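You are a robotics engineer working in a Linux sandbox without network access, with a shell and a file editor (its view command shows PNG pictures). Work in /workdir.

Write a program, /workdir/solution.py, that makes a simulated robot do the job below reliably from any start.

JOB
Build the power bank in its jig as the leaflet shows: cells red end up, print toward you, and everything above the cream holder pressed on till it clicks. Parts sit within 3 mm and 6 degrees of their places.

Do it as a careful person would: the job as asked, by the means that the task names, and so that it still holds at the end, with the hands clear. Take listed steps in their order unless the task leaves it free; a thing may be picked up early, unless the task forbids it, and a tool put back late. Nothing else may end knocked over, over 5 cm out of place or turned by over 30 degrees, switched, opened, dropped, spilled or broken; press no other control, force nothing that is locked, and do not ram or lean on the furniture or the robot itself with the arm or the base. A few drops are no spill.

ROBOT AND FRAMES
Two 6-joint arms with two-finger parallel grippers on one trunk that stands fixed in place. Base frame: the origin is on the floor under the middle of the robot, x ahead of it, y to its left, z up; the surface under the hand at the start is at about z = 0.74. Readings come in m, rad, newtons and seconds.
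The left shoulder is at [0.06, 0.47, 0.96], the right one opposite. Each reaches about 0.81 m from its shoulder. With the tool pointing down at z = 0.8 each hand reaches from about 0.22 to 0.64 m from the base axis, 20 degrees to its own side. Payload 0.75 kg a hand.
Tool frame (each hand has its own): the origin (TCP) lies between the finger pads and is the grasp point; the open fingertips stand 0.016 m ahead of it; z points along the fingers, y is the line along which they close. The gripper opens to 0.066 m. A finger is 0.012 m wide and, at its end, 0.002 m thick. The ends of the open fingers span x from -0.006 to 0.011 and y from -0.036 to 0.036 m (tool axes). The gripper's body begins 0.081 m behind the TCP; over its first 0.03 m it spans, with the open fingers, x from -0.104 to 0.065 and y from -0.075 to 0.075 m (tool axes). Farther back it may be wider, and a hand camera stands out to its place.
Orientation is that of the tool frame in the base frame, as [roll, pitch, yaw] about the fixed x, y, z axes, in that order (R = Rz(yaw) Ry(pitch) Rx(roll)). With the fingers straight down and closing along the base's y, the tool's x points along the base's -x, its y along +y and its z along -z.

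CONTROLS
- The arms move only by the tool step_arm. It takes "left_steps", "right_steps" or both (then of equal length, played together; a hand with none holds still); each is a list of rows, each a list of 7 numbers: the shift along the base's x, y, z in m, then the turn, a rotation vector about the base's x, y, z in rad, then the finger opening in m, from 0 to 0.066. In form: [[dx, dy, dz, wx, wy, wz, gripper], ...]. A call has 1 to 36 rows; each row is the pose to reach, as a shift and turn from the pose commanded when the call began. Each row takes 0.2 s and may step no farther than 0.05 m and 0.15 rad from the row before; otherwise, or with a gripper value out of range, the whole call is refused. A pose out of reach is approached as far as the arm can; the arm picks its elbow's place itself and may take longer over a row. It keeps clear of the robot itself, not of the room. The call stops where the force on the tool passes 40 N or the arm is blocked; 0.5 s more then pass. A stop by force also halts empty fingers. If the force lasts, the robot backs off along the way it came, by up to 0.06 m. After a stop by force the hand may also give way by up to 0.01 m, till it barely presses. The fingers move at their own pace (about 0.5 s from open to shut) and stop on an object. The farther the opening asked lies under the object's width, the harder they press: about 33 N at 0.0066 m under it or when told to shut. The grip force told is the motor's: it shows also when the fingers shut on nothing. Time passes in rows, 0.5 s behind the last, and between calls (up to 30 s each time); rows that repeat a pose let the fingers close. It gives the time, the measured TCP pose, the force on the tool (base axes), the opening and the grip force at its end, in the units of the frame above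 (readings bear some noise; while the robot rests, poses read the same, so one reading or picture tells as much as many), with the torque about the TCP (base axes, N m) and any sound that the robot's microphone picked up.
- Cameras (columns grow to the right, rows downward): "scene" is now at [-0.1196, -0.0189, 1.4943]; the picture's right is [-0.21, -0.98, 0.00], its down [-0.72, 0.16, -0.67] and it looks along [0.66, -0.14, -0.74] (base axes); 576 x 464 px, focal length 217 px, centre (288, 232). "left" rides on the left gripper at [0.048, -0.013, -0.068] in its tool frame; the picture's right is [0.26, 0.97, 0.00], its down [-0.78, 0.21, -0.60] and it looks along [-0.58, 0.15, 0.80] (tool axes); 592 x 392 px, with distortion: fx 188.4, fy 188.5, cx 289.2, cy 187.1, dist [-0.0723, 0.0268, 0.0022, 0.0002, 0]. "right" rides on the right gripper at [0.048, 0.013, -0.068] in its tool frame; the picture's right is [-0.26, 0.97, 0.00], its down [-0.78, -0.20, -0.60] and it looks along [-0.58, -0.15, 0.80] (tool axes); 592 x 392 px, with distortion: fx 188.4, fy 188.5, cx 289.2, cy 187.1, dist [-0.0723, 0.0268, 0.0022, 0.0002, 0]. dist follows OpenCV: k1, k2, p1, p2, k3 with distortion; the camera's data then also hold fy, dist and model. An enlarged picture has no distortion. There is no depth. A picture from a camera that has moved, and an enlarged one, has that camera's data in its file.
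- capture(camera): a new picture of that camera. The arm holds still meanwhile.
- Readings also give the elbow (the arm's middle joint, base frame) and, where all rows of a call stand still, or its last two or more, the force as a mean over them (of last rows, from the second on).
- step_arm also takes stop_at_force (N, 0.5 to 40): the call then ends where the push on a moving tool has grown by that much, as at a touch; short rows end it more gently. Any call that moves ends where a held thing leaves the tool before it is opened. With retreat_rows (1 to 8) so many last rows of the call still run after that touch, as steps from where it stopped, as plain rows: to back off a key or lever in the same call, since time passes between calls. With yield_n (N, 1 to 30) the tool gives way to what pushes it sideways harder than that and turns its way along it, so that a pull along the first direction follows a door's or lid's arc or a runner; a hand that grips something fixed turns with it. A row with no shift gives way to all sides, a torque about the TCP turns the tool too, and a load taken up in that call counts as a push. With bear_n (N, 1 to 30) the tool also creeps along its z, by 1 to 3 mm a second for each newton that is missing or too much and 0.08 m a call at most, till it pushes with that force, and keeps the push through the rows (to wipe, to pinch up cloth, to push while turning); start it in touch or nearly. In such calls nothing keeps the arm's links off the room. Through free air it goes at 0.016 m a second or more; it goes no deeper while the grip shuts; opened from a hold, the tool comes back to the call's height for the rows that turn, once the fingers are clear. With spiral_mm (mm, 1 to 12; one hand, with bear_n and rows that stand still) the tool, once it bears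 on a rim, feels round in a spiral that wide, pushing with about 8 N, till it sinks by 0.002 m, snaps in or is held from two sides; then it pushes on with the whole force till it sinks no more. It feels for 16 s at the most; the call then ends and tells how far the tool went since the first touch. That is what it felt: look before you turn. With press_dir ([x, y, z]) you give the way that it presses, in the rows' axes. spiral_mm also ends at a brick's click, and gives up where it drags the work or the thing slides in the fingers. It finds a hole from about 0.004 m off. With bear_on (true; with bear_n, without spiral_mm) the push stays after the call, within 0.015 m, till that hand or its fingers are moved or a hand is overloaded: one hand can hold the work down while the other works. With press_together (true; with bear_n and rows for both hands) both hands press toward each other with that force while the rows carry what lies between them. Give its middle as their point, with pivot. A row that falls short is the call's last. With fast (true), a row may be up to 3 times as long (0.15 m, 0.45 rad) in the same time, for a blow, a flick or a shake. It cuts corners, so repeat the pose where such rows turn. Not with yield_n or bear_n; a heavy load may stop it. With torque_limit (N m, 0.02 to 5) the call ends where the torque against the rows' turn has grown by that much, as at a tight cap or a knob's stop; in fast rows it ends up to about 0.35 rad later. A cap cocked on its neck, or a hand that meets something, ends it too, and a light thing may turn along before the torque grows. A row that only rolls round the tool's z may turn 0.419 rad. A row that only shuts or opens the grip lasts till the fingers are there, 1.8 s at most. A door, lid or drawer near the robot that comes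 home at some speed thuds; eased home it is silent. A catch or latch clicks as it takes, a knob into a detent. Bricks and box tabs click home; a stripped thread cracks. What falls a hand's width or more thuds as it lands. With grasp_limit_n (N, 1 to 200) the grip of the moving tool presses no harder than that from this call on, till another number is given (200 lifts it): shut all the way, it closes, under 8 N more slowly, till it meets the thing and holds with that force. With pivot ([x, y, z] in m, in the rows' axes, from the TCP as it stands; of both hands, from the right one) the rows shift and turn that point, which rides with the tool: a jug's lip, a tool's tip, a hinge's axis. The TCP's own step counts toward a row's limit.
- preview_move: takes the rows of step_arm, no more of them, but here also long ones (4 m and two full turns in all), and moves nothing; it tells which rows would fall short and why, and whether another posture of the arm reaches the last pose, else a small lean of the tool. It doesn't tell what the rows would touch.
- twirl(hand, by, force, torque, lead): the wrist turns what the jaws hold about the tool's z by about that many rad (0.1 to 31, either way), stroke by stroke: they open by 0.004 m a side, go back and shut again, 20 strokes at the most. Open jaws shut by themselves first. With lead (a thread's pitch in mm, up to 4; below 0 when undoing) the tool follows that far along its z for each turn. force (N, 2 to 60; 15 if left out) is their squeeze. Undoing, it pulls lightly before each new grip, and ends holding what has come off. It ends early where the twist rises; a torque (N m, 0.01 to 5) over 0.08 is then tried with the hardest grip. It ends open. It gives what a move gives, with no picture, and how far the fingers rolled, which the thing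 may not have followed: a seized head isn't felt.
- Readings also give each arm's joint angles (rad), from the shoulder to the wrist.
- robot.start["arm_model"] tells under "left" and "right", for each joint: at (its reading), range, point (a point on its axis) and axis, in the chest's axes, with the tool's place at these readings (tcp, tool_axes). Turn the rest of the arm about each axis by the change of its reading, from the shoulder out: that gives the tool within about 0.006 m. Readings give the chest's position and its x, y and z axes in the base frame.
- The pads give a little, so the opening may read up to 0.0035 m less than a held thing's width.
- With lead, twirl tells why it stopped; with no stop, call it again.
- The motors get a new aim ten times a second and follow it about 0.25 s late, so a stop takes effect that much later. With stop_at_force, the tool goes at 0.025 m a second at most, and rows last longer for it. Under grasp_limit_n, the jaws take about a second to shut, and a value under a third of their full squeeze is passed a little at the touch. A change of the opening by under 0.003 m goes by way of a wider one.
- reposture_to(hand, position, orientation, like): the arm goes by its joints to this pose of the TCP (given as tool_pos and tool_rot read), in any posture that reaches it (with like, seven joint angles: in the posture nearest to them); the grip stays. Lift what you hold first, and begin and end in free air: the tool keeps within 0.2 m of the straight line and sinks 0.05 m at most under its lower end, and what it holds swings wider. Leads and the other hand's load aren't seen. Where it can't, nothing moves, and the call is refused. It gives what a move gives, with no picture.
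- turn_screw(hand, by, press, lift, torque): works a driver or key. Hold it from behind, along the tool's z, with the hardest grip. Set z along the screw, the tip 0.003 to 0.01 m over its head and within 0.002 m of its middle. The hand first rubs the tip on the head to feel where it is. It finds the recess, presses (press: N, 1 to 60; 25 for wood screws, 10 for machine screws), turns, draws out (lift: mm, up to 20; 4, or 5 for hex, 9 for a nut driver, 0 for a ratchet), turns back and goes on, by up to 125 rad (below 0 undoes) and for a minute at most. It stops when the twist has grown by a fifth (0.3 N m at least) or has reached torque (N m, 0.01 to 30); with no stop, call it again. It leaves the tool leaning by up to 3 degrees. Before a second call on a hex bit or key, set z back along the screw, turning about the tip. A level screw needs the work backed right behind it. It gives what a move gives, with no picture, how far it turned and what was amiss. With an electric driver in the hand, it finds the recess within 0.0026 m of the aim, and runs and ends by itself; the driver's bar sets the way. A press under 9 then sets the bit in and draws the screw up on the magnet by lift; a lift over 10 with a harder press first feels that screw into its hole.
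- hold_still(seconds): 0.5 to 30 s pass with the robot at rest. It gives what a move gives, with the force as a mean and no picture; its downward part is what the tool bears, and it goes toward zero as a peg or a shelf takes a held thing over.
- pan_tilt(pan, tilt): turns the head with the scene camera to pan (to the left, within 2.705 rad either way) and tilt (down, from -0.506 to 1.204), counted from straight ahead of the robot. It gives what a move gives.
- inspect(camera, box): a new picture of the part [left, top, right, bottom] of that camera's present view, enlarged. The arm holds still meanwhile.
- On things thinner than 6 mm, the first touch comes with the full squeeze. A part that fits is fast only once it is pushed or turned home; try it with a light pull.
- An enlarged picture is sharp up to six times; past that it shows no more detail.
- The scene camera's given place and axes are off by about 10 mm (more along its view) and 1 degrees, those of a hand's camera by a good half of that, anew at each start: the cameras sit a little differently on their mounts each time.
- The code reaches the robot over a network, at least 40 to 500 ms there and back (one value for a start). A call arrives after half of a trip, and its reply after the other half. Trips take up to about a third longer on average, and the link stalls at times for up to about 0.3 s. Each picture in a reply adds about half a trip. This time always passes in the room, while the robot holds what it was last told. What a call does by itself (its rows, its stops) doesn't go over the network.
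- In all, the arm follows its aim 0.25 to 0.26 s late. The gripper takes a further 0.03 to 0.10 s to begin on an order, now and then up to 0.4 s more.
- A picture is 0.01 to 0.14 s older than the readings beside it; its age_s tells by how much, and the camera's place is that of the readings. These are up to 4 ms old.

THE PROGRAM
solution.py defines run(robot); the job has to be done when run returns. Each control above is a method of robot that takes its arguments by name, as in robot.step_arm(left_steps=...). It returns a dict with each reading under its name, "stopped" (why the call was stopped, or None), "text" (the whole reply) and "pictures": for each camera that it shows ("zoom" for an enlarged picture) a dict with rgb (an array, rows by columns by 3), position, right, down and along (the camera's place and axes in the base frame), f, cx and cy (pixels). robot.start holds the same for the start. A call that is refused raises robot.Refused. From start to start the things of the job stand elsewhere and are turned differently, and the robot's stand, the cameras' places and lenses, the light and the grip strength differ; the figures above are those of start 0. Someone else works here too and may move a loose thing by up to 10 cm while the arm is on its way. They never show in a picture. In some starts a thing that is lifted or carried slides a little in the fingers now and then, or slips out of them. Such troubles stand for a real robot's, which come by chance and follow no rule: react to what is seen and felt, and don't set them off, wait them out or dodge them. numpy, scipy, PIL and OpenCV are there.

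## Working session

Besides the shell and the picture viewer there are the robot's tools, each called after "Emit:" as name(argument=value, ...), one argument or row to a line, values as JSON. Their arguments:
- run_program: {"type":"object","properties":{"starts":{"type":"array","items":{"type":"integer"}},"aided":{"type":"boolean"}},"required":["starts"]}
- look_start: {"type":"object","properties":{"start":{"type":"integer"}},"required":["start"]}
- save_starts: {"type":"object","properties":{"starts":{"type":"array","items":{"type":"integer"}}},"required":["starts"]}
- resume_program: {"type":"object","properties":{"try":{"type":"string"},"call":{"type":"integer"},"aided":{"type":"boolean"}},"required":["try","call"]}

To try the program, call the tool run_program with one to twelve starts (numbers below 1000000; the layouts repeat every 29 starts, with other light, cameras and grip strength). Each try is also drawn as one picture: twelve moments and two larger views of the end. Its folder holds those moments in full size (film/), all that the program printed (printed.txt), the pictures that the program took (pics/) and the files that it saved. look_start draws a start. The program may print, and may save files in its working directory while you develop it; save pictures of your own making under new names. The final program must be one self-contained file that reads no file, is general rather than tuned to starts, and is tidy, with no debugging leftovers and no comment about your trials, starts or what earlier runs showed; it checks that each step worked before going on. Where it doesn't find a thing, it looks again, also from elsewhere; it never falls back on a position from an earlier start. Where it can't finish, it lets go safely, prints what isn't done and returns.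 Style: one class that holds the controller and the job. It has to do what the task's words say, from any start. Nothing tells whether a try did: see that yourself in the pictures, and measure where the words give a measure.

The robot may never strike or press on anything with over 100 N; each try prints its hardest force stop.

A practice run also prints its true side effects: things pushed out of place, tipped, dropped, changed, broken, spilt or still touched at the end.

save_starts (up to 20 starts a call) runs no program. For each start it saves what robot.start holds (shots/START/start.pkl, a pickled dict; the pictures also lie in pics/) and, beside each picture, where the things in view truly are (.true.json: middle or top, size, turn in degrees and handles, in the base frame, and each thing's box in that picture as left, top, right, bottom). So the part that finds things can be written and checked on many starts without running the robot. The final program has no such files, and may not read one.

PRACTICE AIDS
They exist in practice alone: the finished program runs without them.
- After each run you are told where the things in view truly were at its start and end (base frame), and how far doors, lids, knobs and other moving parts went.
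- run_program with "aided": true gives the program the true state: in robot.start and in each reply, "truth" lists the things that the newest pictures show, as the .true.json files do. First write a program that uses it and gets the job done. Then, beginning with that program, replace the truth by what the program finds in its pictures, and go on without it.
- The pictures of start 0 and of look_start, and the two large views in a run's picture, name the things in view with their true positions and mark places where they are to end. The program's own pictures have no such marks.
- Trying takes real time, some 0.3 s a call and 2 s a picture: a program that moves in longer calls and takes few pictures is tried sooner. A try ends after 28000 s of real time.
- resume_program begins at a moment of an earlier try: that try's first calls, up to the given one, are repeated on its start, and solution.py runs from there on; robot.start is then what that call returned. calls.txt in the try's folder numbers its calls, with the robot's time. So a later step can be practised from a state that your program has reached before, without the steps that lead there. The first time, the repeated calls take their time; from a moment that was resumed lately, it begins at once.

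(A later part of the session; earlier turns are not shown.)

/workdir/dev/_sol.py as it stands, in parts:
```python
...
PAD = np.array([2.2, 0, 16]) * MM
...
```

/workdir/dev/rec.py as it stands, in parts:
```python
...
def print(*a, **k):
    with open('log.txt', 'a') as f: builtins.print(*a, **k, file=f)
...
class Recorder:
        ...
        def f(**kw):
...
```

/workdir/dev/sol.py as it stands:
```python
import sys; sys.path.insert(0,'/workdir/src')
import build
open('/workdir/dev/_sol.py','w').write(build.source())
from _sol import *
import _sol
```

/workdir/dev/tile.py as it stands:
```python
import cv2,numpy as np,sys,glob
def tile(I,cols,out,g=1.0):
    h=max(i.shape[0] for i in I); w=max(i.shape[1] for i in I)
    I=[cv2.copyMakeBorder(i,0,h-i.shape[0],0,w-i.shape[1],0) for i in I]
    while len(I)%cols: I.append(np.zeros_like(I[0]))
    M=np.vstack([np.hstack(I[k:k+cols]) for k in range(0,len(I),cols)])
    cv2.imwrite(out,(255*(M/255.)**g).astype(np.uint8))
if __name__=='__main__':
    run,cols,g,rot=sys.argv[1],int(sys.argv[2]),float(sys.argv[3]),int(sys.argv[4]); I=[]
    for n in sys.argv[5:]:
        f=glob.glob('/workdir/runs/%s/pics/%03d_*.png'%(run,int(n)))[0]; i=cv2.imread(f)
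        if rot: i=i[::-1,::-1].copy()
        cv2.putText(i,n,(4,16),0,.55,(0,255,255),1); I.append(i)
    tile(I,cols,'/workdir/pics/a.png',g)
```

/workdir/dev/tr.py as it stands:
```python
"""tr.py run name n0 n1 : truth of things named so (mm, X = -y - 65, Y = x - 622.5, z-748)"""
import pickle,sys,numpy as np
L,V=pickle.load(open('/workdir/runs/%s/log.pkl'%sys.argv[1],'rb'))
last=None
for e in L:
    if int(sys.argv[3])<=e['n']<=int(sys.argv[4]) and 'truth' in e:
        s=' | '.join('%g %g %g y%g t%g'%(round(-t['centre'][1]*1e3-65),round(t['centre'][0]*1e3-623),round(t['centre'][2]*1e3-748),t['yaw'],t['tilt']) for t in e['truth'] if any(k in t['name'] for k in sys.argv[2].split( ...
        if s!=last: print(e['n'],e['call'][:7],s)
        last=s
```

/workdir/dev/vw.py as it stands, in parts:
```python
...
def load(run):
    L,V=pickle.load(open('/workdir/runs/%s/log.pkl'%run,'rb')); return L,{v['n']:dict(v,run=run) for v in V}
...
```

```bash
cd /workdir/dev; cat > tp.py <<'EOF'
"""tp.py run arm n0 n1 : read PAD position (station-like axes, mm), opening, joints, force per call"""
import pickle,sys,numpy as np
from scipy.spatial.transform import Rotation
np.set_printoptions(linewidth=220,suppress=True,precision=3)
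L,V=pickle.load(open('/workdir/runs/%s/log.pkl'%sys.argv[1],'rb')); a=sys.argv[2]
for e in L:
    if int(sys.argv[3])<=e['n']<=int(sys.argv[4]) and a+'_tool_pos' in e:
        R=Rotation.from_euler('xyz',e[a+'_tool_rot']).as_matrix(); p=(np.array(e[a+'_tool_pos'])+R@[.0022,0,.016])*1e3
        rows=e['kw'].get(a+'_steps'); f=e[a+'_force']
        print(e['n'],e['call'][:7],np.array([-p[1]-65,p[0]-622.5,p[2]-748]).round(1),'w%.1f'%(e[a+'_gripper_width']*1e3),np.array(e[a+'_joint angles'])[[0,1,3,4,5,6]],'F',[-f[1],f[0],f[2]],'' if not rows else '%d rows %s'%(len(rows),(np.array([-rows[-1][1],rows[-1][0],rows[-1][2]])*1e3).round(1)),e.get('heard') or '')
EOF
./py tp.py 034_start4 right 672 680; ./py tp.py 034_start7 right 690 696;  ./py tp.py 034_start0 right 548 553; ./py tp.py 034_start1 right 491 496;  ./py tp.py 034_start2 right 585 590; ./py tp.py 034_start5 right 521 526; ./py tp.py 034_start4 right 817 822
```

```text
673 step_ar [48.7 -0.2 79.5] w10.8 [ 0.431  1.068  0.641 -2.676 -1.115 -1.353] F [8.0, -16.0, 1.5] 3 rows [-1.5  1.  -5. ] 
674 step_ar [47.   1.1 85.7] w10.8 [ 0.431  1.068  0.625 -2.67  -1.122 -1.358] F [0.9, -1.6, -3.3] 2 rows [ 3.7  7.  24.1] 
675 step_ar [48.3 -0.2 78.7] w10.8 [ 0.431  1.072  0.637 -2.67  -1.114 -1.358] F [3.7, -8.8, 1.1] 2 rows [  3.5  -4.9 -29. ] 
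676 step_ar [48.1  2.6 85.8] w10.8 [ 0.431  1.072  0.616 -2.679 -1.126 -1.347] F [-4.8, 11.7, -3.1] 2 rows [-2.1  4.1 27. ] 
677 step_ar [47.5  3.3 71.3] w10.8 [ 0.429  1.091  0.63  -2.665 -1.094 -1.367] F [7.0, -13.1, 4.2] 9 rows [ -5.3  -5.7 -38.6] 
678 step_ar [46.5  4.3 70.6] w10.8 [ 0.429  1.093  0.627 -2.663 -1.089 -1.363] F [-3.2, 10.8, 6.9] 2 rows [-0.   1.2  2.5] 
679 step_ar [46.4  4.2 67.5] w16.1 [ 0.429  1.1    0.623 -2.662 -1.087 -1.361] F [-6.7, 14.4, -1.8] 4 rows [ 1.3  4.6 13.2] 
680 step_ar [59.8 -0.  99.7] w16.1 [ 0.412  0.991  0.733 -2.653 -1.089 -1.386] F [-8.3, 17.7, -2.6] 6 rows [16.6 -4.5 35. ] 
690 step_ar [39.8 19.4 82.4] w11.3 [0.442 1.096 0.593 0.443 1.033 1.78 ] F [-9.3, 17.9, -2.1] 2 rows [ 7.   2.5 14.3] 
691 step_ar [40.3 18.9 82.7] w11.3 [0.44  1.1   0.585 0.447 1.045 1.784] F [3.3, -8.0, 1.2] 2 rows [  1.1  -1.5 -17.2] 
692 step_ar [38.1 22.  72.5] w11.3 [0.44  1.131 0.56  0.456 1.031 1.782] F [4.5, -8.9, 2.5] 9 rows [ -6.3  -2.1 -14.4] 
693 step_ar [37.8 22.5 72.6] w11.3 [0.44  1.131 0.56  0.457 1.03  1.77 ] F [2.6, -4.0, 4.1] 3 rows [-0.8  2.3  3.2] 
694 step_ar [38.2 22.7 76.6] w16.0 [0.44  1.127 0.555 0.454 1.038 1.768] F [5.1, -12.2, 0.2] 4 rows [ 1.8  2.7 11.2] 
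695 step_ar [52.9 17.7 98.3] w16.0 [0.419 1.026 0.682 0.469 1.026 1.737] F [-9.3, 18.9, -2.7] 5 rows [18.7 -3.6 31.2] 
548 step_ar [38.9 16.1 78.5] w11.2 [0.459 1.061 0.667 0.403 0.979 1.778] F [-8.9, 16.2, -2.2] 2 rows [ 0.2 -1.3 -1. ] 
549 step_ar [38.9 17.5 81.8] w11.2 [0.457 1.059 0.661 0.407 0.979 1.778] F [0.8, -1.6, -3.3] 2 rows [-1.2  3.   4.9] 
550 step_ar [37.6 18.7 70.2] w11.2 [0.457 1.08  0.661 0.414 0.958 1.768] F [6.8, -10.9, 2.9] 9 rows [ -5.4  -6.9 -36.4] 
551 step_ar [37.9 19.8 70.2] w11.2 [0.457 1.084 0.656 0.412 0.958 1.77 ] F [4.7, -6.1, 2.5] 3 rows [-0.2  1.9  4.2] 
552 step_ar [39.1 20.  67.5] w16.2 [0.456 1.084 0.665 0.412 0.949 1.77 ] F [-7.2, 14.0, -1.3] 4 rows [ 2.6  3.3 10.8] 
553 step_ar [53.1 12.8 95.1] w16.1 [0.438 0.972 0.791 0.428 0.942 1.737] F [-6.0, 11.3, -2.9] 5 rows [18.2 -6.  31.5] 
491 step_ar [51.8 25.2 94.5] w10.5 [0.314 1.145 0.62  0.93  1.093 1.541] F [5.2, -17.7, 1.7] 4 rows [ 6.8  2.1 -8.4] 
492 step_ar [51.5 25.6 93.5] w10.5 [0.314 1.145 0.623 0.935 1.086 1.538] F [4.9, -17.2, 1.8] 2 rows [-0.1  0.6 -1.6] 
493 step_ar [49.9 28.5 86.1] w10.5 [0.312 1.183 0.574 0.939 1.093 1.541] F [5.5, -13.0, 2.9] 9 rows [ -5.9  -0.4 -11. ] 
494 step_ar [49.3 29.  84.9] w10.5 [0.312 1.197 0.553 0.939 1.101 1.548] F [-2.8, 12.8, 3.5] 2 rows [ 0.3 -0.1 -0.1] 
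495 step_ar [49.7 28.5 85.4] w16.7 [0.312 1.196 0.555 0.941 1.105 1.548] F [1.0, -4.9, -1.8] 4 rows [ 2.   2.8 10.1] 
496 step_ar [ 71.9  26.2 104.2] w16.7 [0.278 1.091 0.703 0.96  1.1   1.485] F [-5.3, 18.8, -3.9] 5 rows [24.7 -2.7 26.2] 
585 step_ar [41.  18.8 80.9] w11.0 [0.443 1.155 0.468 0.41  1.131 1.892] F [6.8, -16.6, 0.9] 3 rows [ 3.7  5.6 -1.2] 
586 step_ar [42.1 18.6 81.8] w11.0 [0.443 1.145 0.485 0.41  1.124 1.894] F [-9.5, 18.5, -3.4] 2 rows [-0.1 -0.  16.6] 
587 step_ar [41.  21.9 72.1] w11.0 [0.442 1.176 0.454 0.414 1.117 1.888] F [5.4, -12.8, 2.8] 9 rows [  0.9   0.7 -32.6] 
588 step_ar [40.5 22.3 72. ] w11.0 [0.442 1.176 0.459 0.417 1.11  1.888] F [-5.2, 13.6, 4.3] 3 rows [-4.8 -1.5  3.8] 
589 step_ar [39.9 22.  75.5] w16.9 [0.442 1.176 0.447 0.415 1.121 1.887] F [6.3, -13.2, -0.5] 4 rows [ 1.   2.8 10.6] 
590 step_ar [53.9 17.1 97.6] w16.9 [0.424 1.051 0.623 0.433 1.079 1.847] F [-9.1, 19.3, -1.8] 5 rows [17.  -4.1 31. ] 
521 step_ar [50.8 21.4 81. ] w10.8 [0.41  1.103 0.59  0.497 1.063 1.775] F [4.3, -10.3, 1.8] 2 rows [  2.2  -5.7 -30.9] 
522 step_ar [50.9 24.4 90.4] w10.8 [0.41  1.093 0.586 0.492 1.061 1.775] F [-5.3, 10.3, -2.8] 2 rows [-1.4  6.4 29.8] 
523 step_ar [50.1 26.7 77.9] w10.8 [0.408 1.115 0.583 0.504 1.037 1.765] F [2.0, -0.8, 6.0] 9 rows [ -4.3  -6.7 -40.4] 
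524 step_ar [49.9 26.7 78.1] w10.8 [0.41  1.121 0.574 0.503 1.044 1.768] F [7.4, -12.8, 3.3] 3 rows [-0.7  3.2  6. ] 
525 step_ar [49.5 27.  80. ] w15.7 [0.41  1.121 0.565 0.501 1.051 1.77 ] F [4.8, -10.6, -0.4] 4 rows [ 1.4  2.  12.4] 
526 step_ar [ 65.   18.8 101.5] w15.7 [0.389 1.    0.733 0.524 1.019 1.726] F [-7.0, 17.7, -2.0] 5 rows [18.3 -6.4 29.6] 
818 step_ar [47.8  0.3 83.7] w10.7 [ 0.431  1.068  0.628 -2.672 -1.124 -1.354] F [-8.0, 19.0, -2.5] 2 rows [-2.3  1.2 14.4] 
819 step_ar [46.   2.2 72.2] w10.7 [ 0.431  1.079  0.649 -2.662 -1.08  -1.37 ] F [-1.3, 4.9, 6.3] 9 rows [ -0.1  -1.6 -34.3] 
820 step_ar [46.5  2.5 73.7] w10.7 [ 0.431  1.091  0.616 -2.672 -1.108 -1.361] F [7.2, -15.6, 2.2] 3 rows [-0.7  2.8  5.3] 
821 step_ar [47.5  1.9 67.7] w17.0 [ 0.431  1.093  0.635 -2.667 -1.093 -1.365] F [-8.3, 18.2, -1.6] 4 rows [ 3.2  3.1 10.7] 
822 step_ar [ 60.2  -5.  101.6] w17.0 [ 0.414  0.981  0.742 -2.658 -1.107 -1.391] F [-8.5, 17.4, -1.7] 6 rows [17.  -5.6 33.5] 
```

```bash
cd /workdir/src; cat c_zcolour.py; cat b_shapes.py | sed -n 1,201p
```

```text
# ---------------------------------------------------------------- colours

def likeness(rgb):
    """How likely each paint is to look like these white-balanced colours."""
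    logs = np.log(rgb + 8)[..., None, :]
    tint, light = logs[..., ::2] - logs[..., 1:2], logs.mean(-1)
    pale, full, width, dark, bright = PAINTS[:, :2], PAINTS[:, 2:4], *PAINTS[:, 4:].T
    length = np.linalg.norm(full - pale, axis=1)
    along = np.clip(((tint - pale) * (full - pale)).sum(-1) / length ** 2, 0, 1)
    off = np.square(tint - pale - along[..., None] * (full - pale)).sum(-1) / width ** 2 + np.square((light - np.clip(light, dark, bright)) / 0.1)
    return (1 + off / 8) ** -5 / (2.5 * width * (length + 2.5 * width) * (bright - dark + 0.25))


def expect(pic, body, m, anything=False):
    """Marks the colours that a known shape gives to the picture."""
    extra = {each.colour for each in body.patches} - {None}
    for piece, corners in zip(body.solids, carry(m, body.corners)):
        depth = (corners - pic.pose[:3, 3]) @ pic.pose[:3, 2] - 0.01
        front, behind = corners[depth > 0], corners[depth <= 0]
        if len(front):
            share = depth[depth > 0, None] / (depth[depth > 0, None] - depth[depth <= 0])
            cuts = front[:, None] + share[..., None] * (behind - front[:, None])
            pixels = project(pic, np.vstack([front, cuts.reshape(-1, 3)]))[0]
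            names = COLOURS if anything else {piece.colour} | extra
            names = set(names).union(*[MAY_LOOK.get(name, ()) for name in names])
            hull = cv2.convexHull(pixels.astype(np.int32))
            mask = cv2.polylines(cv2.fillConvexPoly(np.zeros_like(pic.expected), hull, 1), [hull], True, 1, 5)
            pic.expected |= mask * np.uint16(sum(1 << COLOURS.index(name) for name in names))


def evidence(pic, pixels, like=None):
    """For each paint, from 1 where a pixel shows it unexpectedly to below 0 where it shows the bare mat or table."""
    like = likeness(lookup(pic.smooth, pixels) * pic.gain) if like is None else like
    col, row = np.moveaxis(np.clip(pixels.round().astype(int), 0, pic.size - 1), -1, 0)
    known = (pic.expected[row, col][..., None] >> np.arange(len(COLOURS), dtype=np.uint16)) & 1
    share = like * np.where(known, WONT, RARITY)
    share /= share.sum(-1, keepdims=True) + 0.15
    return (np.minimum((share * (1 - known)) @ KINSHIP, 1) - 0.6 * share[..., :2].sum(-1, keepdims=True)) * in_view(pic, pixels, 0)[..., None]


def showing(part, m, pic, blocked=True):
    """The pixels and colours of the part's surface in a picture, and the share of its usual size that each stands for."""
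    skin, eye = part.skin, carry(inverse(m), pic.pose[:3, 3])
    facing = (unit(eye - skin.points) * skin.normals).sum(1)
    index = np.flatnonzero(facing > 0.1)
    index = index[~hidden(skin.points[index] + 0.2 * MM * skin.normals[index], eye, part.shape.inner)]
    if blocked:
        index = index[~hidden(carry(m, skin.points[index]), pic.pose[:3, 3], pic.blockers)]
    return project(pic, carry(m, skin.points[index]))[0], skin.colours[index], facing[index] * 4 / len(skin.points)


def agreement(part, m, pic):
    """How well the picture's colours bear out the part at this pose (about 1 at best), and how much of it is in view."""
    pixels, colours, shares = showing(part, m, pic)
    if not len(shares):
        return 0.0, 0.0
    return float(evidence(pic, pixels)[np.arange(len(shares)), colours] @ shares), float(in_view(pic, pixels) @ shares)


def halo(part, m, pic):
    """The share of the picture just outside the part's outline that shows some bright thing not accounted for."""
    pixels, depth = project(pic, carry(m, part.points))
    hull = cv2.convexHull(pixels.astype(np.float32))[:, 0]
    ends = np.vstack([hull, hull[:1]])
    lengths = np.r_[0, np.cumsum(np.linalg.norm(np.diff(ends, axis=0), axis=1))]
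    rim = np.transpose([np.interp(np.arange(60) / 60 * lengths[-1], lengths, column) for column in ends.T])
    outward = unit((np.roll(rim, -1, 0) - np.roll(rim, 1, 0))[:, ::-1] * [1, -1])
    return float(np.maximum(evidence(pic, rim + outward * (2 + 1.5 * MM * pic.f / depth.mean()))[:, BRIGHT].max(1), 0).mean())


def ground(points):
    """The height of the mat or the table under each point."""
    mat = MAT.corners[0, :, :2]
    return TABLE * ((points[..., :2] < mat.min(0)) | (points[..., :2] > mat.max(0))).any(-1)


def laid(part, attitudes, pic, pixels):
    """The part lying in these attitudes with its middle at these pixels."""
    points = carry(attitudes, part.points) - carry(attitudes, part.middle)[:, None]
    middles = ray_to_level(pic, pixels, TABLE / 2 - points[..., 2].min(1))
    for _ in range(2):
        middles = ray_to_level(pic, pixels, (ground(middles[:, None] + points) - points[..., 2]).max(1))
    return shifted(attitudes, middles - carry(attitudes, part.middle))


def apart(part, a, b):
    """The least angle between two poses of a part, given that it looks alike after its turns."""
    return np.arccos(np.clip((((a @ part.turns)[..., :3, :3] * b[..., None, :3, :3]).sum((-1, -2)).max(-1) - 1) / 2, -1, 1))


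def blob(grid, colour, size, tried):
    """The strongest patch of a colour and size in a picture's grid, away from the places already tried."""
    pic = grid.pic
    sharp = pic.f / np.median(project(pic, grid.spots[::20, ::20])[1])
    shown = np.maximum(evidence(pic, grid.pixels, grid.like)[..., COLOURS.index(colour)], 0) * grid.near
    blur = cv2.GaussianBlur(shown, (0, 0), 0.1 * size * sharp, borderType=cv2.BORDER_CONSTANT)
    for spot in tried:
        blur[np.linalg.norm(grid.spots - spot, axis=2) < 0.5 * size + 0.01] = 0
    at = np.unravel_index(blur.argmax(), blur.shape)
    return blur[at], pic, grid.pixels[at], grid.spots[at]


def guesses(part, pic, pixel, most):
    """Poses of the part, all unlike, that fit the colours about a pixel best."""
    poses = laid(part, part.attitudes, pic, pixel)
    step = part.size.max() / 24 * pic.f / project(pic, poses[0, :3, 3])[1]
    fine = np.moveaxis(np.mgrid[-62:62, -62:62][::-1], 0, -1) / 2 + 0.25
    maps = evidence(pic, pixel + step * fine).reshape(62, 2, 62, 2, -1).mean((1, 3))
    shifts = np.mgrid[-10:11, -10:11].reshape(2, -1).T
    scores, best = np.zeros(len(poses)), np.zeros((len(poses), 2))
    for i, m in enumerate(poses):
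        pixels, colours, shares = showing(part, m, pic, False)
        col, row = np.clip(((pixels - pixel) / step + 31).astype(int), 10, 51).T
        table = shares @ maps.take(((row * 62 + col) * len(COLOURS) + colours)[:, None] + shifts @ [1, 62] * len(COLOURS))
        scores[i], best[i] = table.max(), shifts[table.argmax()]
    poses, kept = laid(part, part.attitudes, pic, pixel + step * best), []
    for i in np.argsort(-scores):
        if len(kept) < most and scores[i] > max(0.5 * scores.max(), 0.1) and (apart(part, poses[i], poses[kept]) > 20 * DEG).all():
            kept.append(i)
    return poses[kept]


def judge(part, m, pics, cover):
    """Fits a rough pose to some pictures in turn, and scores it by their edges and colours."""
    scores, weights = [0], [0.02]
    cover = about(cover, m, carry(m, part.middle))
    for pic in pics:
        found = locate(part.shape, m, pic, cover, 500)
        colour, seen = agreement(part, found.seems, pic)
        if seen > 0.15 and found.seen:
            weights.append(min(seen, 0.6) * (1 if pic.name == "scene" else 2))
            scores.append(found.match + colour / max(seen, 0.6) ** 0.5 - halo(part, found.seems, pic))
            if found.match > 0.4:
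                m, cover = found.pose, found.cover + spread(0.3 * MM, 0.01)
    score = np.average(scores, weights=weights) - 0.3 * (part.name == "board" and m[2, 2] < 0)
    return Record(part=part, pose=m, cover=cover, score=score, seen=sum(weights), mishaps=0, seated=False, faced=False)


def identify(part, pics, pixel):
    """The part's best pose at a pixel of the first picture."""
    cover = spread([0.04 * part.size.max() + MM] * 2 + [3 * MM], [0.08, 0.08, 0.1])
    options = [judge(part, m, pics, cover) for m in guesses(part, pics[0], pixel, 6 if pics[0].name == "scene" else 12)]
    best = max(options, key=lambda option: option.score, default=Record(part=part, score=-np.inf))
    if options and len(part.turns) == 1:
        options.append(judge(part, best.pose @ HALF_TURN, pics, spread(MM, 0.03)))
    return max(options, key=lambda option: option.score, default=best)


def face_colours(pic, m, points, normal):
    """The colours at points of a face of something at pose m, if the picture shows them well."""
    points, eye = carry(m, points), pic.pose[:3, 3]
    pixels = project(pic, points)[0]
    seen = in_view(pic, pixels) & (unit(eye - points) @ m[:3, :3] @ normal > 0.3) & ~hidden(points, eye, pic.blockers)
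    return lookup(pic.smooth, pixels[seen]) + 8 if seen.mean() > 0.6 else None


def faces_right(part, m, pic):
    """Whether the shell's print, the display's stripe or the button's socket is where pose m has it; None if the picture doesn't tell."""
    if part is DISPLAY:
        both = [face_colours(pic, each, STRIPE, Z) for each in (m, m @ HALF_TURN)]
        blues = [np.median(np.log(colours[:, 2] / colours[:, 0])) for colours in both if colours is not None]
        print("   blues", np.round(blues, 2))  #D
        return blues[0] > blues[1] if len(blues) == 2 and np.ptp(blues) > 0.25 else None
    for each in (m, m @ part.twin):
        colours = face_colours(pic, each, *((PRINT, -Y) if part is SHELL else (BUTTON_END, Z)))
        if colours is not None:
            light = np.log(colours.mean(1))
            contrast = np.percentile(np.abs(light[3:] - light[:-3]), 85)
            print("   contrast %.3f" % contrast, pic.n)  #D
            return (contrast > 0.1) == ((each is m) == (part is SHELL))
    return None
# ---------------------------------------------------------------- shapes
# A shape is put together from pieces, given in millimetres. Its edge samples hold a point, a
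# tangent, the normals of the two faces that meet there and the radius by which the edge is rounded.
# Its solids are convex hulls, each of one colour but for some patches.

FACES = 12
# A paint's tint (log red / green, log blue / green) at its palest and its fullest, the tint's scatter,
# the least and the greatest log brightness, and how often it turns up unexpectedly.
PAINT = dict(mat=(-0.17, 0.09, -0.38, 0.24, 0.03, 4.15, 4.9, 0.03), table=(0.07, -0.19, 0.10, -0.27, 0.025, 4.45, 5.15, 0.03),
             grey=(0, -0.01, -0.05, 0.02, 0.025, 3.7, 4.7, 0.03), black=(0.02, -0.06, -0.04, 0.02, 0.025, 2.9, 4.5, 1),
             slate=(-0.10, 0.05, -0.26, 0.17, 0.03, 3.0, 4.4, 1), silver=(0.02, -0.06, -0.05, 0.03, 0.04, 4.0, 5.6, 0.3),
             white=(0.02, -0.06, -0.05, 0.03, 0.025, 4.7, 5.7, 1), cream=(0.02, -0.11, 0.04, -0.17, 0.02, 4.85, 5.5, 1),
             teal=(-0.22, -0.08, -0.78, -0.09, 0.045, 3.7, 5.0, 1), red=(0.3, -0.07, 1.1, -0.16, 0.055, 3.7, 5.0, 1),
             green=(-0.11, -0.1, -0.85, -0.47, 0.045, 3.5, 5.1, 1), orange=(0.35, -0.35, 0.75, -1.1, 0.07, 3.6, 5.1, 1),
             gold=(0.1, -0.4, 0.2, -0.9, 0.06, 4.0, 5.5, 0.3), azure=(-0.45, 0.3, -0.8, 0.5, 0.05, 4.4, 5.2, 0.3))
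COLOURS = tuple(PAINT)
PAINTS, RARITY = np.float32(list(PAINT.values()))[:, :-1], np.float32(list(PAINT.values()))[:, -1]
WONT = np.float32([2, 1.2] + [5] * (len(COLOURS) - 2))
MAT_COLOUR = np.float32([66, 90, 105])
MAY_LOOK = dict(silver=("white", "black", "grey", "cream"), white=("cream", "silver"), cream=("white",), black=("grey",), grey=("black", "silver"), slate=("black",))
BRIGHT = [name not in ("mat", "table", "grey", "black", "slate", "silver") for name in COLOURS]
KINSHIP = np.float32([[a == b or b in MAY_LOOK.get(a, ()) for a in COLOURS] for b in COLOURS])


def count(length, step):
    return max(2, int(round(length / step)))


def samples(points, tangent, n1, n2, radius=0.0, side=0.0):
    rows = np.zeros((len(points), 14))
    rows[:, 0:3], rows[:, 3:6], rows[:, 6:9], rows[:, 9:12] = np.asarray(points) * MM, tangent, n1, n2
    rows[:, 12], rows[:, 13] = radius * MM, side
    return rows


def line(a, b, n1, n2, radius=0.0, side=0.0):
    a, b = np.array(a, float), np.array(b, float)
    length = np.linalg.norm(b - a)
    n = count(length, max(1.5, 0.35 * length ** 0.6))
    along = (np.arange(n)[:, None] + 0.5) / n
    return samples(a + along * (b - a), unit(b - a), n1, n2, radius, side)


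def ring(x, y, z, radius, axial, radial, rounding=0.0):
    n = count(2 * np.pi * radius, 1.2 + 0.15 * radius)
    angle = 2 * np.pi * (np.arange(n) + 0.5) / n
    out = np.c_[np.cos(angle), np.sin(angle), np.zeros(n)]
    return samples([x, y, z] + radius * out, np.cross(Z, out), axial * Z, radial * out if radial else axial * Z, rounding)


def solid(corners, colour, rounding=0.0):
    corners = np.array(corners, float) * MM
    planes = np.unique(ConvexHull(corners).equations.round(7), axis=0)
    planes = np.vstack([planes] + [planes[:1]] * (FACES - len(planes)))
    return Record(corners=corners, planes=planes, colour=colour, inset=(0.1 + 0.35 * rounding) * MM)


def around(middle, width):
    return middle - width / 2, middle + width / 2


def both_sides(near, far):
    return (near, far), (-far, -near)


def spans_of(*spans):
    """Spans as pairs of ends; a single number is a width about 0."""
    return np.array([around(0, s) if np.isscalar(s) else s for s in spans], float)


def patch(x, y, z, colour, round_one=False):
    """A stretch of the surface that has another colour, or none because it is a hole."""
    return [Record(spans=spans_of(x, y, z) * MM, colour=colour, order=2 if round_one else np.inf)]


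def box(x, y, z, colour, rounding=0.0):
    spans, edges = spans_of(x, y, z), []
    for axis in range(3):
        i, j = (axis + 1) % 3, (axis + 2) % 3
        for si in (-1, 1):
            for sj in (-1, 1):
                ends = np.zeros((2, 3))
                ends[:, axis] = spans[axis] + [rounding, -rounding]
                ends[:, i] = spans[i, max(si, 0)] - si * rounding
                ends[:, j] = spans[j, max(sj, 0)] - sj * rounding
                edges.append(line(*ends, si * np.eye(3)[i], sj * np.eye(3)[j], rounding))
    corners = [(a, b, c) for a in spans[0] for b in spans[1] for c in spans[2]]
    return edges + [solid(corners, colour, rounding)]


def rod(x, y, z, diameter, colour, rounding=0.0, ends=(-1, 1)):
    """An upright cylinder; ends tells which of its rims make an edge."""
    r = diameter / 2
    low, high = z[0] + rounding, z[1] - rounding
    parts = [line((x, y, low), (x, y, high), 0, 0, r, side) for side in (-1, 1)]
    parts += [ring(x, y, high if end > 0 else low, r - rounding, end, 1, rounding) for end in ends]
    angle = np.arange(10) * np.pi / 5
    return parts + [solid([(x + r * np.cos(a), y + r * np.sin(a), h) for a in angle for h in z], colour, rounding)]


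def bore(x, y, z, diameter, facing=1):
    return [ring(x, y, z, diameter / 2, facing, -1)] + patch(around(x, diameter), around(y, diameter), around(z, 0.6), None, True)


def disc(z, diameter, colour):
    """A round patch of colour on a top face."""
    return [ring(0, 0, z, diameter / 2, 1, 0)] + patch(diameter, diameter, around(z, 0.6), colour, True)


def window(x, y, z, width, depth, facing=1, colour=None):
    """A square opening, or a patch of colour, in a level face."""
    w, d = width / 2, depth / 2
    return ([line((x - w, y + s * d, z), (x + w, y + s * d, z), facing * Z, -s * Y) for s in (-1, 1)]
            + [line((x + s * w, y - d, z), (x + s * w, y + d, z), facing * Z, -s * X) for s in (-1, 1)]
            + patch(around(x, width), around(y, depth), around(z, 0.8), colour))


def shape(*pieces):
    items = [item for piece in pieces for item in piece]
    solids, patches = ([item for item in items if hasattr(item, key)] for key in ("planes", "spans"))
    edges = [item for item in items if isinstance(item, np.ndarray)]
    planes = np.array([s.planes for s in solids])
    inner = planes.copy()
    inner[..., 3] += np.array([[s.inset] for s in solids])
    corners = np.array([np.resize(s.corners, (2 * FACES, 3)) for s in solids])
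    low, high = corners.min((0, 1)), corners.max((0, 1))
    return Record(edges=np.vstack([np.zeros((0, 14))] + edges), solids=solids, patches=patches, planes=planes, inner=inner,
                  corners=corners, middle=(low + high) / 2, size=high - low)


def surface(body, n):
    """About n points spread over a shape's surface, with their normals and colours and the area that each stands for."""
    hulls = [ConvexHull(s.corners) for s in body.solids]
    triangles = np.vstack([hull.points[hull.simplices] for hull in hulls])
    normals = np.vstack([hull.equations[:, :3] for hull in hulls])
    colours = np.array([s.colour for s, hull in zip(body.solids, hulls) for _ in hull.simplices], object)
    areas = np.cumsum(np.linalg.norm(np.cross(*np.moveaxis(triangles[:, 1:] - triangles[:, :1], 1, 0)), axis=1) / 2)
    which = np.searchsorted(areas, (np.arange(n) + 0.5) / n * areas[-1])
    shares = np.outer(np.arange(n), [0.7548776662, 0.5698402910]) % 1
    shares = np.where(shares.sum(1, keepdims=True) > 1, 1 - shares, shares)
    points = (np.c_[1 - shares.sum(1), shares][:, None] @ triangles[which])[:, 0]
    normals, colours = normals[which], colours[which]
    for each in body.patches:
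        where = np.abs(points - each.spans.mean(1)) / np.ptp(each.spans, axis=1) * 2
        colours[(np.linalg.norm(where[:, :2], each.order, axis=1) < 1) & (where[:, 2] < 1)] = each.colour
    keep = (distances(points + 0.2 * MM * normals, placed((body, EYE))) > 0) & colours.astype(bool)
    return Record(points=points[keep], normals=normals[keep], colours=np.array([COLOURS.index(c) for c in colours[keep]]), area=areas[-1] / n)


def joined(*bodies):
    """One shape out of some (shape, pose) pairs."""
    edges, solids = [], []
    for body, m in bodies:
        rows = body.edges.copy()
        rows[:, :12] = (rows[:, :12].reshape(-1, 3) @ m[:3, :3].T).reshape(-1, 12)
        rows[:, :3] += m[:3, 3]
        edges.append(rows)
        solids += [Record(corners=carry(m, s.corners), planes=planes, colour=s.colour, inset=s.inset)
                   for s, planes in zip(body.solids, placed((body, m)).planes)]
    return shape(edges, solids)


def placed(*bodies):
    """The solids of some (shape, pose) pairs, with the boxes that bound them."""
    planes, corners = [np.zeros((0, FACES, 4))], [np.zeros((0, 2 * FACES, 3))]
    for body, m in bodies:
        normals = body.planes[..., :3] @ m[:3, :3].T
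        planes.append(np.dstack([normals, body.planes[..., 3] - normals @ m[:3, 3]]))
        corners.append(carry(m, body.corners))
    corners = np.vstack(corners)
    return Record(planes=np.vstack(planes), low=corners.min(1), high=corners.max(1))


def distances(points, solids, cap=25 * MM):
    """How far each point is at least from the solids (negative inside), up to cap."""
    flat = points.reshape(-1, 3).astype(np.float32)
    out = np.full(len(flat), cap, np.float32)
    order = np.flatnonzero(flat[:, 2] < solids.high[:, 2].max(initial=-1) + cap)
    order = order[np.argsort(flat[order, 0])]
    x, y, z = columns = np.ascontiguousarray(flat[order].T)
    for planes, low, high in zip(solids.planes.astype(np.float32), solids.low - cap, solids.high + cap):
        span = slice(*np.searchsorted(x, np.float32([low[0], high[0]])))
        near = span.start + np.flatnonzero((y[span] > low[1]) & (y[span] < high[1]) & (z[span] > low[2]) & (z[span] < high[2]))
        if len(near):
            depth = (planes[:, :3] @ columns[:, near] + planes[:, 3:]).max(0)
            out[order[near]] = np.minimum(out[order[near]], depth)
    return out.reshape(points.shape[:-1])


def hidden(points, eye, planes):
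    """Which points have one of these convex solids between them and the eye."""
    if not len(planes) or not len(points):
        return np.zeros(len(points), bool)
    flat = planes.reshape(-1, 4).astype(np.float32)
    near = (flat[:, :3] @ points.T.astype(np.float32) + flat[:, 3:]).reshape(len(planes), FACES, -1)
    far = (flat[:, :3] @ eye.astype(np.float32) + flat[:, 3]).reshape(len(planes), FACES, 1)
    with np.errstate(divide="ignore", invalid="ignore"):
        cut = near / (near - far)
    enter = np.where(near > 0, np.where(far > 0, 2, cut), 0).max(1)
    leave = np.where((near <= 0) & (far > 0), cut, 1).min(1)
    return (enter < leave).any(0)
```

```bash
cd /workdir/runs; sed -n 1,60p 034_start8/log.txt | cut -c1-150 | grep -A45 "== holder"; cd ../dev; ./py tr.py 034_start8 holder 46 140; cat ../src/a_pose.py; cat vw.py
```

```text
== holder [ 0.  0. 56.] call 46 real 102
     scene slate 0.71 [ 261. -207.   10.] 1.13 shell
     scene slate 0.52 [421. -87.  10.] -inf shell
     scene slate 0.51 [ 218. -266.   10.] 1.12 shell
     scene cream 0.37 [-316.  -15.   10.] 1.49 holder
     scene teal 0.52 [-335. -245.   10.] 1.50 cell
     scene teal 0.40 [-315.  -94.   10.] 1.47 cell
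     scene teal 0.40 [-395. -150.   10.] 1.38 cell
     scene teal 0.39 [-365.   61.   10.] 1.37 cell
     scene teal 0.39 [-238.   59.   10.] 1.30 cell
     scene teal 0.37 [-207.  -95.   10.] 1.43 cell
     scene teal 0.32 [-256. -265.   10.] 1.26 cell
     scene teal 0.31 [-187. -233.   10.] 1.32 cell
     scene red 0.26 [ -94. -253.   10.] 1.57 rail
     scene red 0.24 [-119. -121.   10.] 1.53 rail
     scene green 0.08 [  -6. -256.   10.] 0.70 board
     scene green 0.08 [  54. -236.   10.] 0.70 board
     scene black 0.50 [425. -85.  10.] 1.35 lid
     scene orange 0.75 [170.  54.  10.] 1.54 button
     scene white 0.94 [  32. -237.   10.] 0.81 plug
     scene white 0.94 [  13. -244.   10.] 0.92 plug
     scene white 0.86 [  -7. -251.   10.] 0.72 plug
     scene white 0.83 [  48. -225.   10.] 0.60 plug
     scene white 0.81 [ 230. -105.   10.] 1.53 plug
     scene white 0.79 [ 339. -319.   10.] 0.92 plug
     scene white 0.63 [300. 114.  10.] 1.13 plug
   doubt plug 1.53 [ 229. -107.   -2.] plug 1.60
   doubt plug 1.13 [300. 118.  -9.] plug 1.47
   doubt shell 1.13 [ 205. -247.   -4.] shell 1.21
   doubt plug 0.92 [ 341. -319.  -10.] plug 1.24
   doubt plug 0.92 [   7. -223.   -3.] plug 0.49
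   doubt plug 0.81 [  30. -220.   -8.] plug 0.64
   doubt plug 0.72 [  15. -232.   -3.] plug 0.87
   doubt board 0.70 [  27. -234.   -7.] board 1.15
     scene white 0.74 [  46. -226.   10.] 0.65 plug
     scene white 0.62 [222. -25.  10.] 1.20 display
     scene white 0.43 [   1. -237.   10.] 0.63 plug
     scene white 0.40 [  50. -245.   10.] 0.81 plug
     scene white 0.39 [  25. -229.   10.] 0.70 display
     scene white 0.38 [  30. -251.   10.] 0.64 plug
     scene white 0.37 [   8. -258.   10.] 0.64 plug
   doubt display 1.20 [220. -20.   0.] display 1.51
   examined holder 1.80 [ 2.2 -5.   4.3 -3.1 -3.8 -1.5] tilt 0
  chart [0.7 8.1]
  pick 8.8 left [-0.  -0.  12.5] 0.013900000000000001
   80 far 0.92/349 [-0.4 -0.5  1.6] [-4. -1. -6.] sd [0.1 0.1 0.3] [7. 4. 2.]
46 repostu -335 -15 15 y-90 t0
86 step_ar -335 -16 16 y-90 t0
87 step_ar -336 -17 55 y-90 t0
89 repostu -144 -154 261 y151 t19
90 repostu -24 -350 29 y30 t0
91 step_ar -26 -350 6 y30 t0
92 step_ar -25 -350 0 y30 t0
99 repostu -18 -397 0 y30 t0
100 inspect -18 -401 0 y30 t0
"""Builds the power bank in its jig."""
from types import SimpleNamespace as Record

import cv2
import numpy as np
from scipy.optimize import least_squares
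from scipy.spatial import ConvexHull
from scipy.spatial.transform import Rotation

MM = 1e-3
DEG = np.pi / 180
EYE = np.eye(4)
X, Y, Z = np.eye(3)


# ---------------------------------------------------------------- poses
# Poses are 4 x 4 matrices; most helpers also take stacks of them.

def unit(v):
    v = np.asarray(v, float)
    return v / np.maximum(np.linalg.norm(v, axis=-1, keepdims=True), 1e-12)


def turn(rotvec):
    rotvec = np.asarray(rotvec, float)
    return Rotation.from_rotvec(rotvec.reshape(-1, 3)).as_matrix().reshape(rotvec.shape + (3,))


def pose(rot=np.eye(3), at=(0, 0, 0)):
    rot, at = np.asarray(rot), np.asarray(at, float)
    m = np.zeros(np.broadcast_shapes(rot.shape[:-2], at.shape[:-1]) + (4, 4))
    m[..., :3, :3], m[..., :3, 3], m[..., 3, 3] = rot, at, 1
    return m


def inverse(m):
    back = np.swapaxes(m[..., :3, :3], -1, -2)
    return pose(back, -(back @ m[..., :3, 3:])[..., 0])


def carry(m, points):
    """Points given in the frame of pose m, in the frame that m is given in."""
    at = m[..., None, :3, 3] if np.ndim(points) > 1 else m[..., :3, 3]
    return np.asarray(points) @ np.swapaxes(m[..., :3, :3], -1, -2) + at


def shifted(m, by):
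    return pose(m[..., :3, :3], m[..., :3, 3] + by)


def nudged(m, step):
    """Pose m after a shift step[:3] and a turn step[3:] about its own origin."""
    return pose(turn(step[..., 3:]) @ m[..., :3, :3], m[..., :3, 3] + step[..., :3])


def offset(a, b):
    """The step with which nudged() takes pose a to pose b."""
    rot = b[..., :3, :3] @ np.swapaxes(a[..., :3, :3], -1, -2)
    rotvec = Rotation.from_matrix(rot.reshape(-1, 3, 3)).as_rotvec().reshape(rot.shape[:-1])
    return np.concatenate([b[..., :3, 3] - a[..., :3, 3], rotvec], axis=-1)


def box_corners(middle, half):
    return np.asarray(middle) + np.asarray(half) * (2 * np.mgrid[:2, :2, :2].reshape(3, -1).T - 1)


def spread(shift, angle):
    """The covariance of a pose from the standard deviations of its place and its turn."""
    return np.diag(np.square(np.r_[np.broadcast_to(shift, 3), np.broadcast_to(angle, 3)]))


def about(cover, m, centre):
    """A covariance of shifts and turns about a centre, as one about the origin of pose m."""
    lever = np.eye(6)
    lever[:3, 3:] = np.cross(np.eye(3), m[:3, 3] - centre).T
    return lever @ cover @ lever.T


def turned(cover, rot):
    """A covariance given in the axes rot, in the axes that rot is given in."""
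    both = np.kron(np.eye(2), rot)
    return both @ cover @ both.T
from sol import *
import pickle
from tile import tile
np.set_printoptions(linewidth=220,suppress=True,precision=2)
KIND={p.name:p for p in PARTS}
def load(run):
    L,V=pickle.load(open('/workdir/runs/%s/log.pkl'%run,'rb')); return L,{v['n']:dict(v,run=run) for v in V}
def view(v):
    rgb=cv2.imread('/workdir/runs/%s/v%04d.png'%(v['run'],v['n']))[...,::-1]; m=v['pose']
    p=picture(dict(rgb=rgb,f=v['f'],cx=v['centre'][0],cy=v['centre'][1],right=m[:3,0],down=m[:3,1],along=m[:3,2],position=m[:3,3])); p.blockers=v['blockers']; return p
def draw(pic,*bodies,gamma=1.0,scale=1):
    im=(255*(pic.rgb[...,::-1]/255.)**gamma).astype(np.uint8); im=cv2.resize(im,None,fx=scale,fy=scale,interpolation=cv2.INTER_CUBIC)
    cols=[(0,255,255),(255,0,255),(0,255,0),(255,255,0),(0,128,255)]
    for k,(b,m) in enumerate(bodies):
        o=outline(b,m,pic)
        for p,n in zip(o.pixels,o.normals):
            t=np.array([n[1],-n[0]])*1.5; p=(p+.5)*scale-.5
            cv2.line(im,tuple(((p-t)*16).astype(int)),tuple(((p+t)*16).astype(int)),cols[k%5],1,cv2.LINE_AA,4)
    return im
def job_from(path):
    job=PowerBankBuilder.__new__(PowerBankBuilder); job.__dict__.update(pickle.load(open('/workdir/runs/'+path,'rb')))
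    for t in job.things: t.part=KIND[t.part]
    return job
def full_view(run,V,n):
    """a stored picture as look() gave it, and the job at that time"""
    job=job_from('%s/state_%04d.pkl'%(run,n)); p=view(V[n]); arm=next((a for a in job.arms if a.name==V[n]['arm']),None)
    p.hands=[b for a in job.arms for b in job.arm_solids(a)[:1 if a is arm else 3]]; p.name=V[n]['arm'] or 'scene'; p.n=n
    return p,job
```

```bash
cd /workdir; wc -l src/*.py; ls runs | tail -15
```

```text
    82 src/a_pose.py
   201 src/b_shapes.py
     9 src/build.py
   195 src/c_vision.py
   171 src/c_zcolour.py
   127 src/d_arm.py
   154 src/e_parts.py
   381 src/f_job.py
   194 src/g_plan.py
   364 src/h_handle.py
   177 src/i_survey.py
    64 src/j_job.py
  2119 total
033_start4
033_start5
033_start7
034_start0
034_start1
034_start10
034_start11
034_start12
034_start14
034_start2
034_start4
034_start5
034_start6
034_start7
034_start8
```

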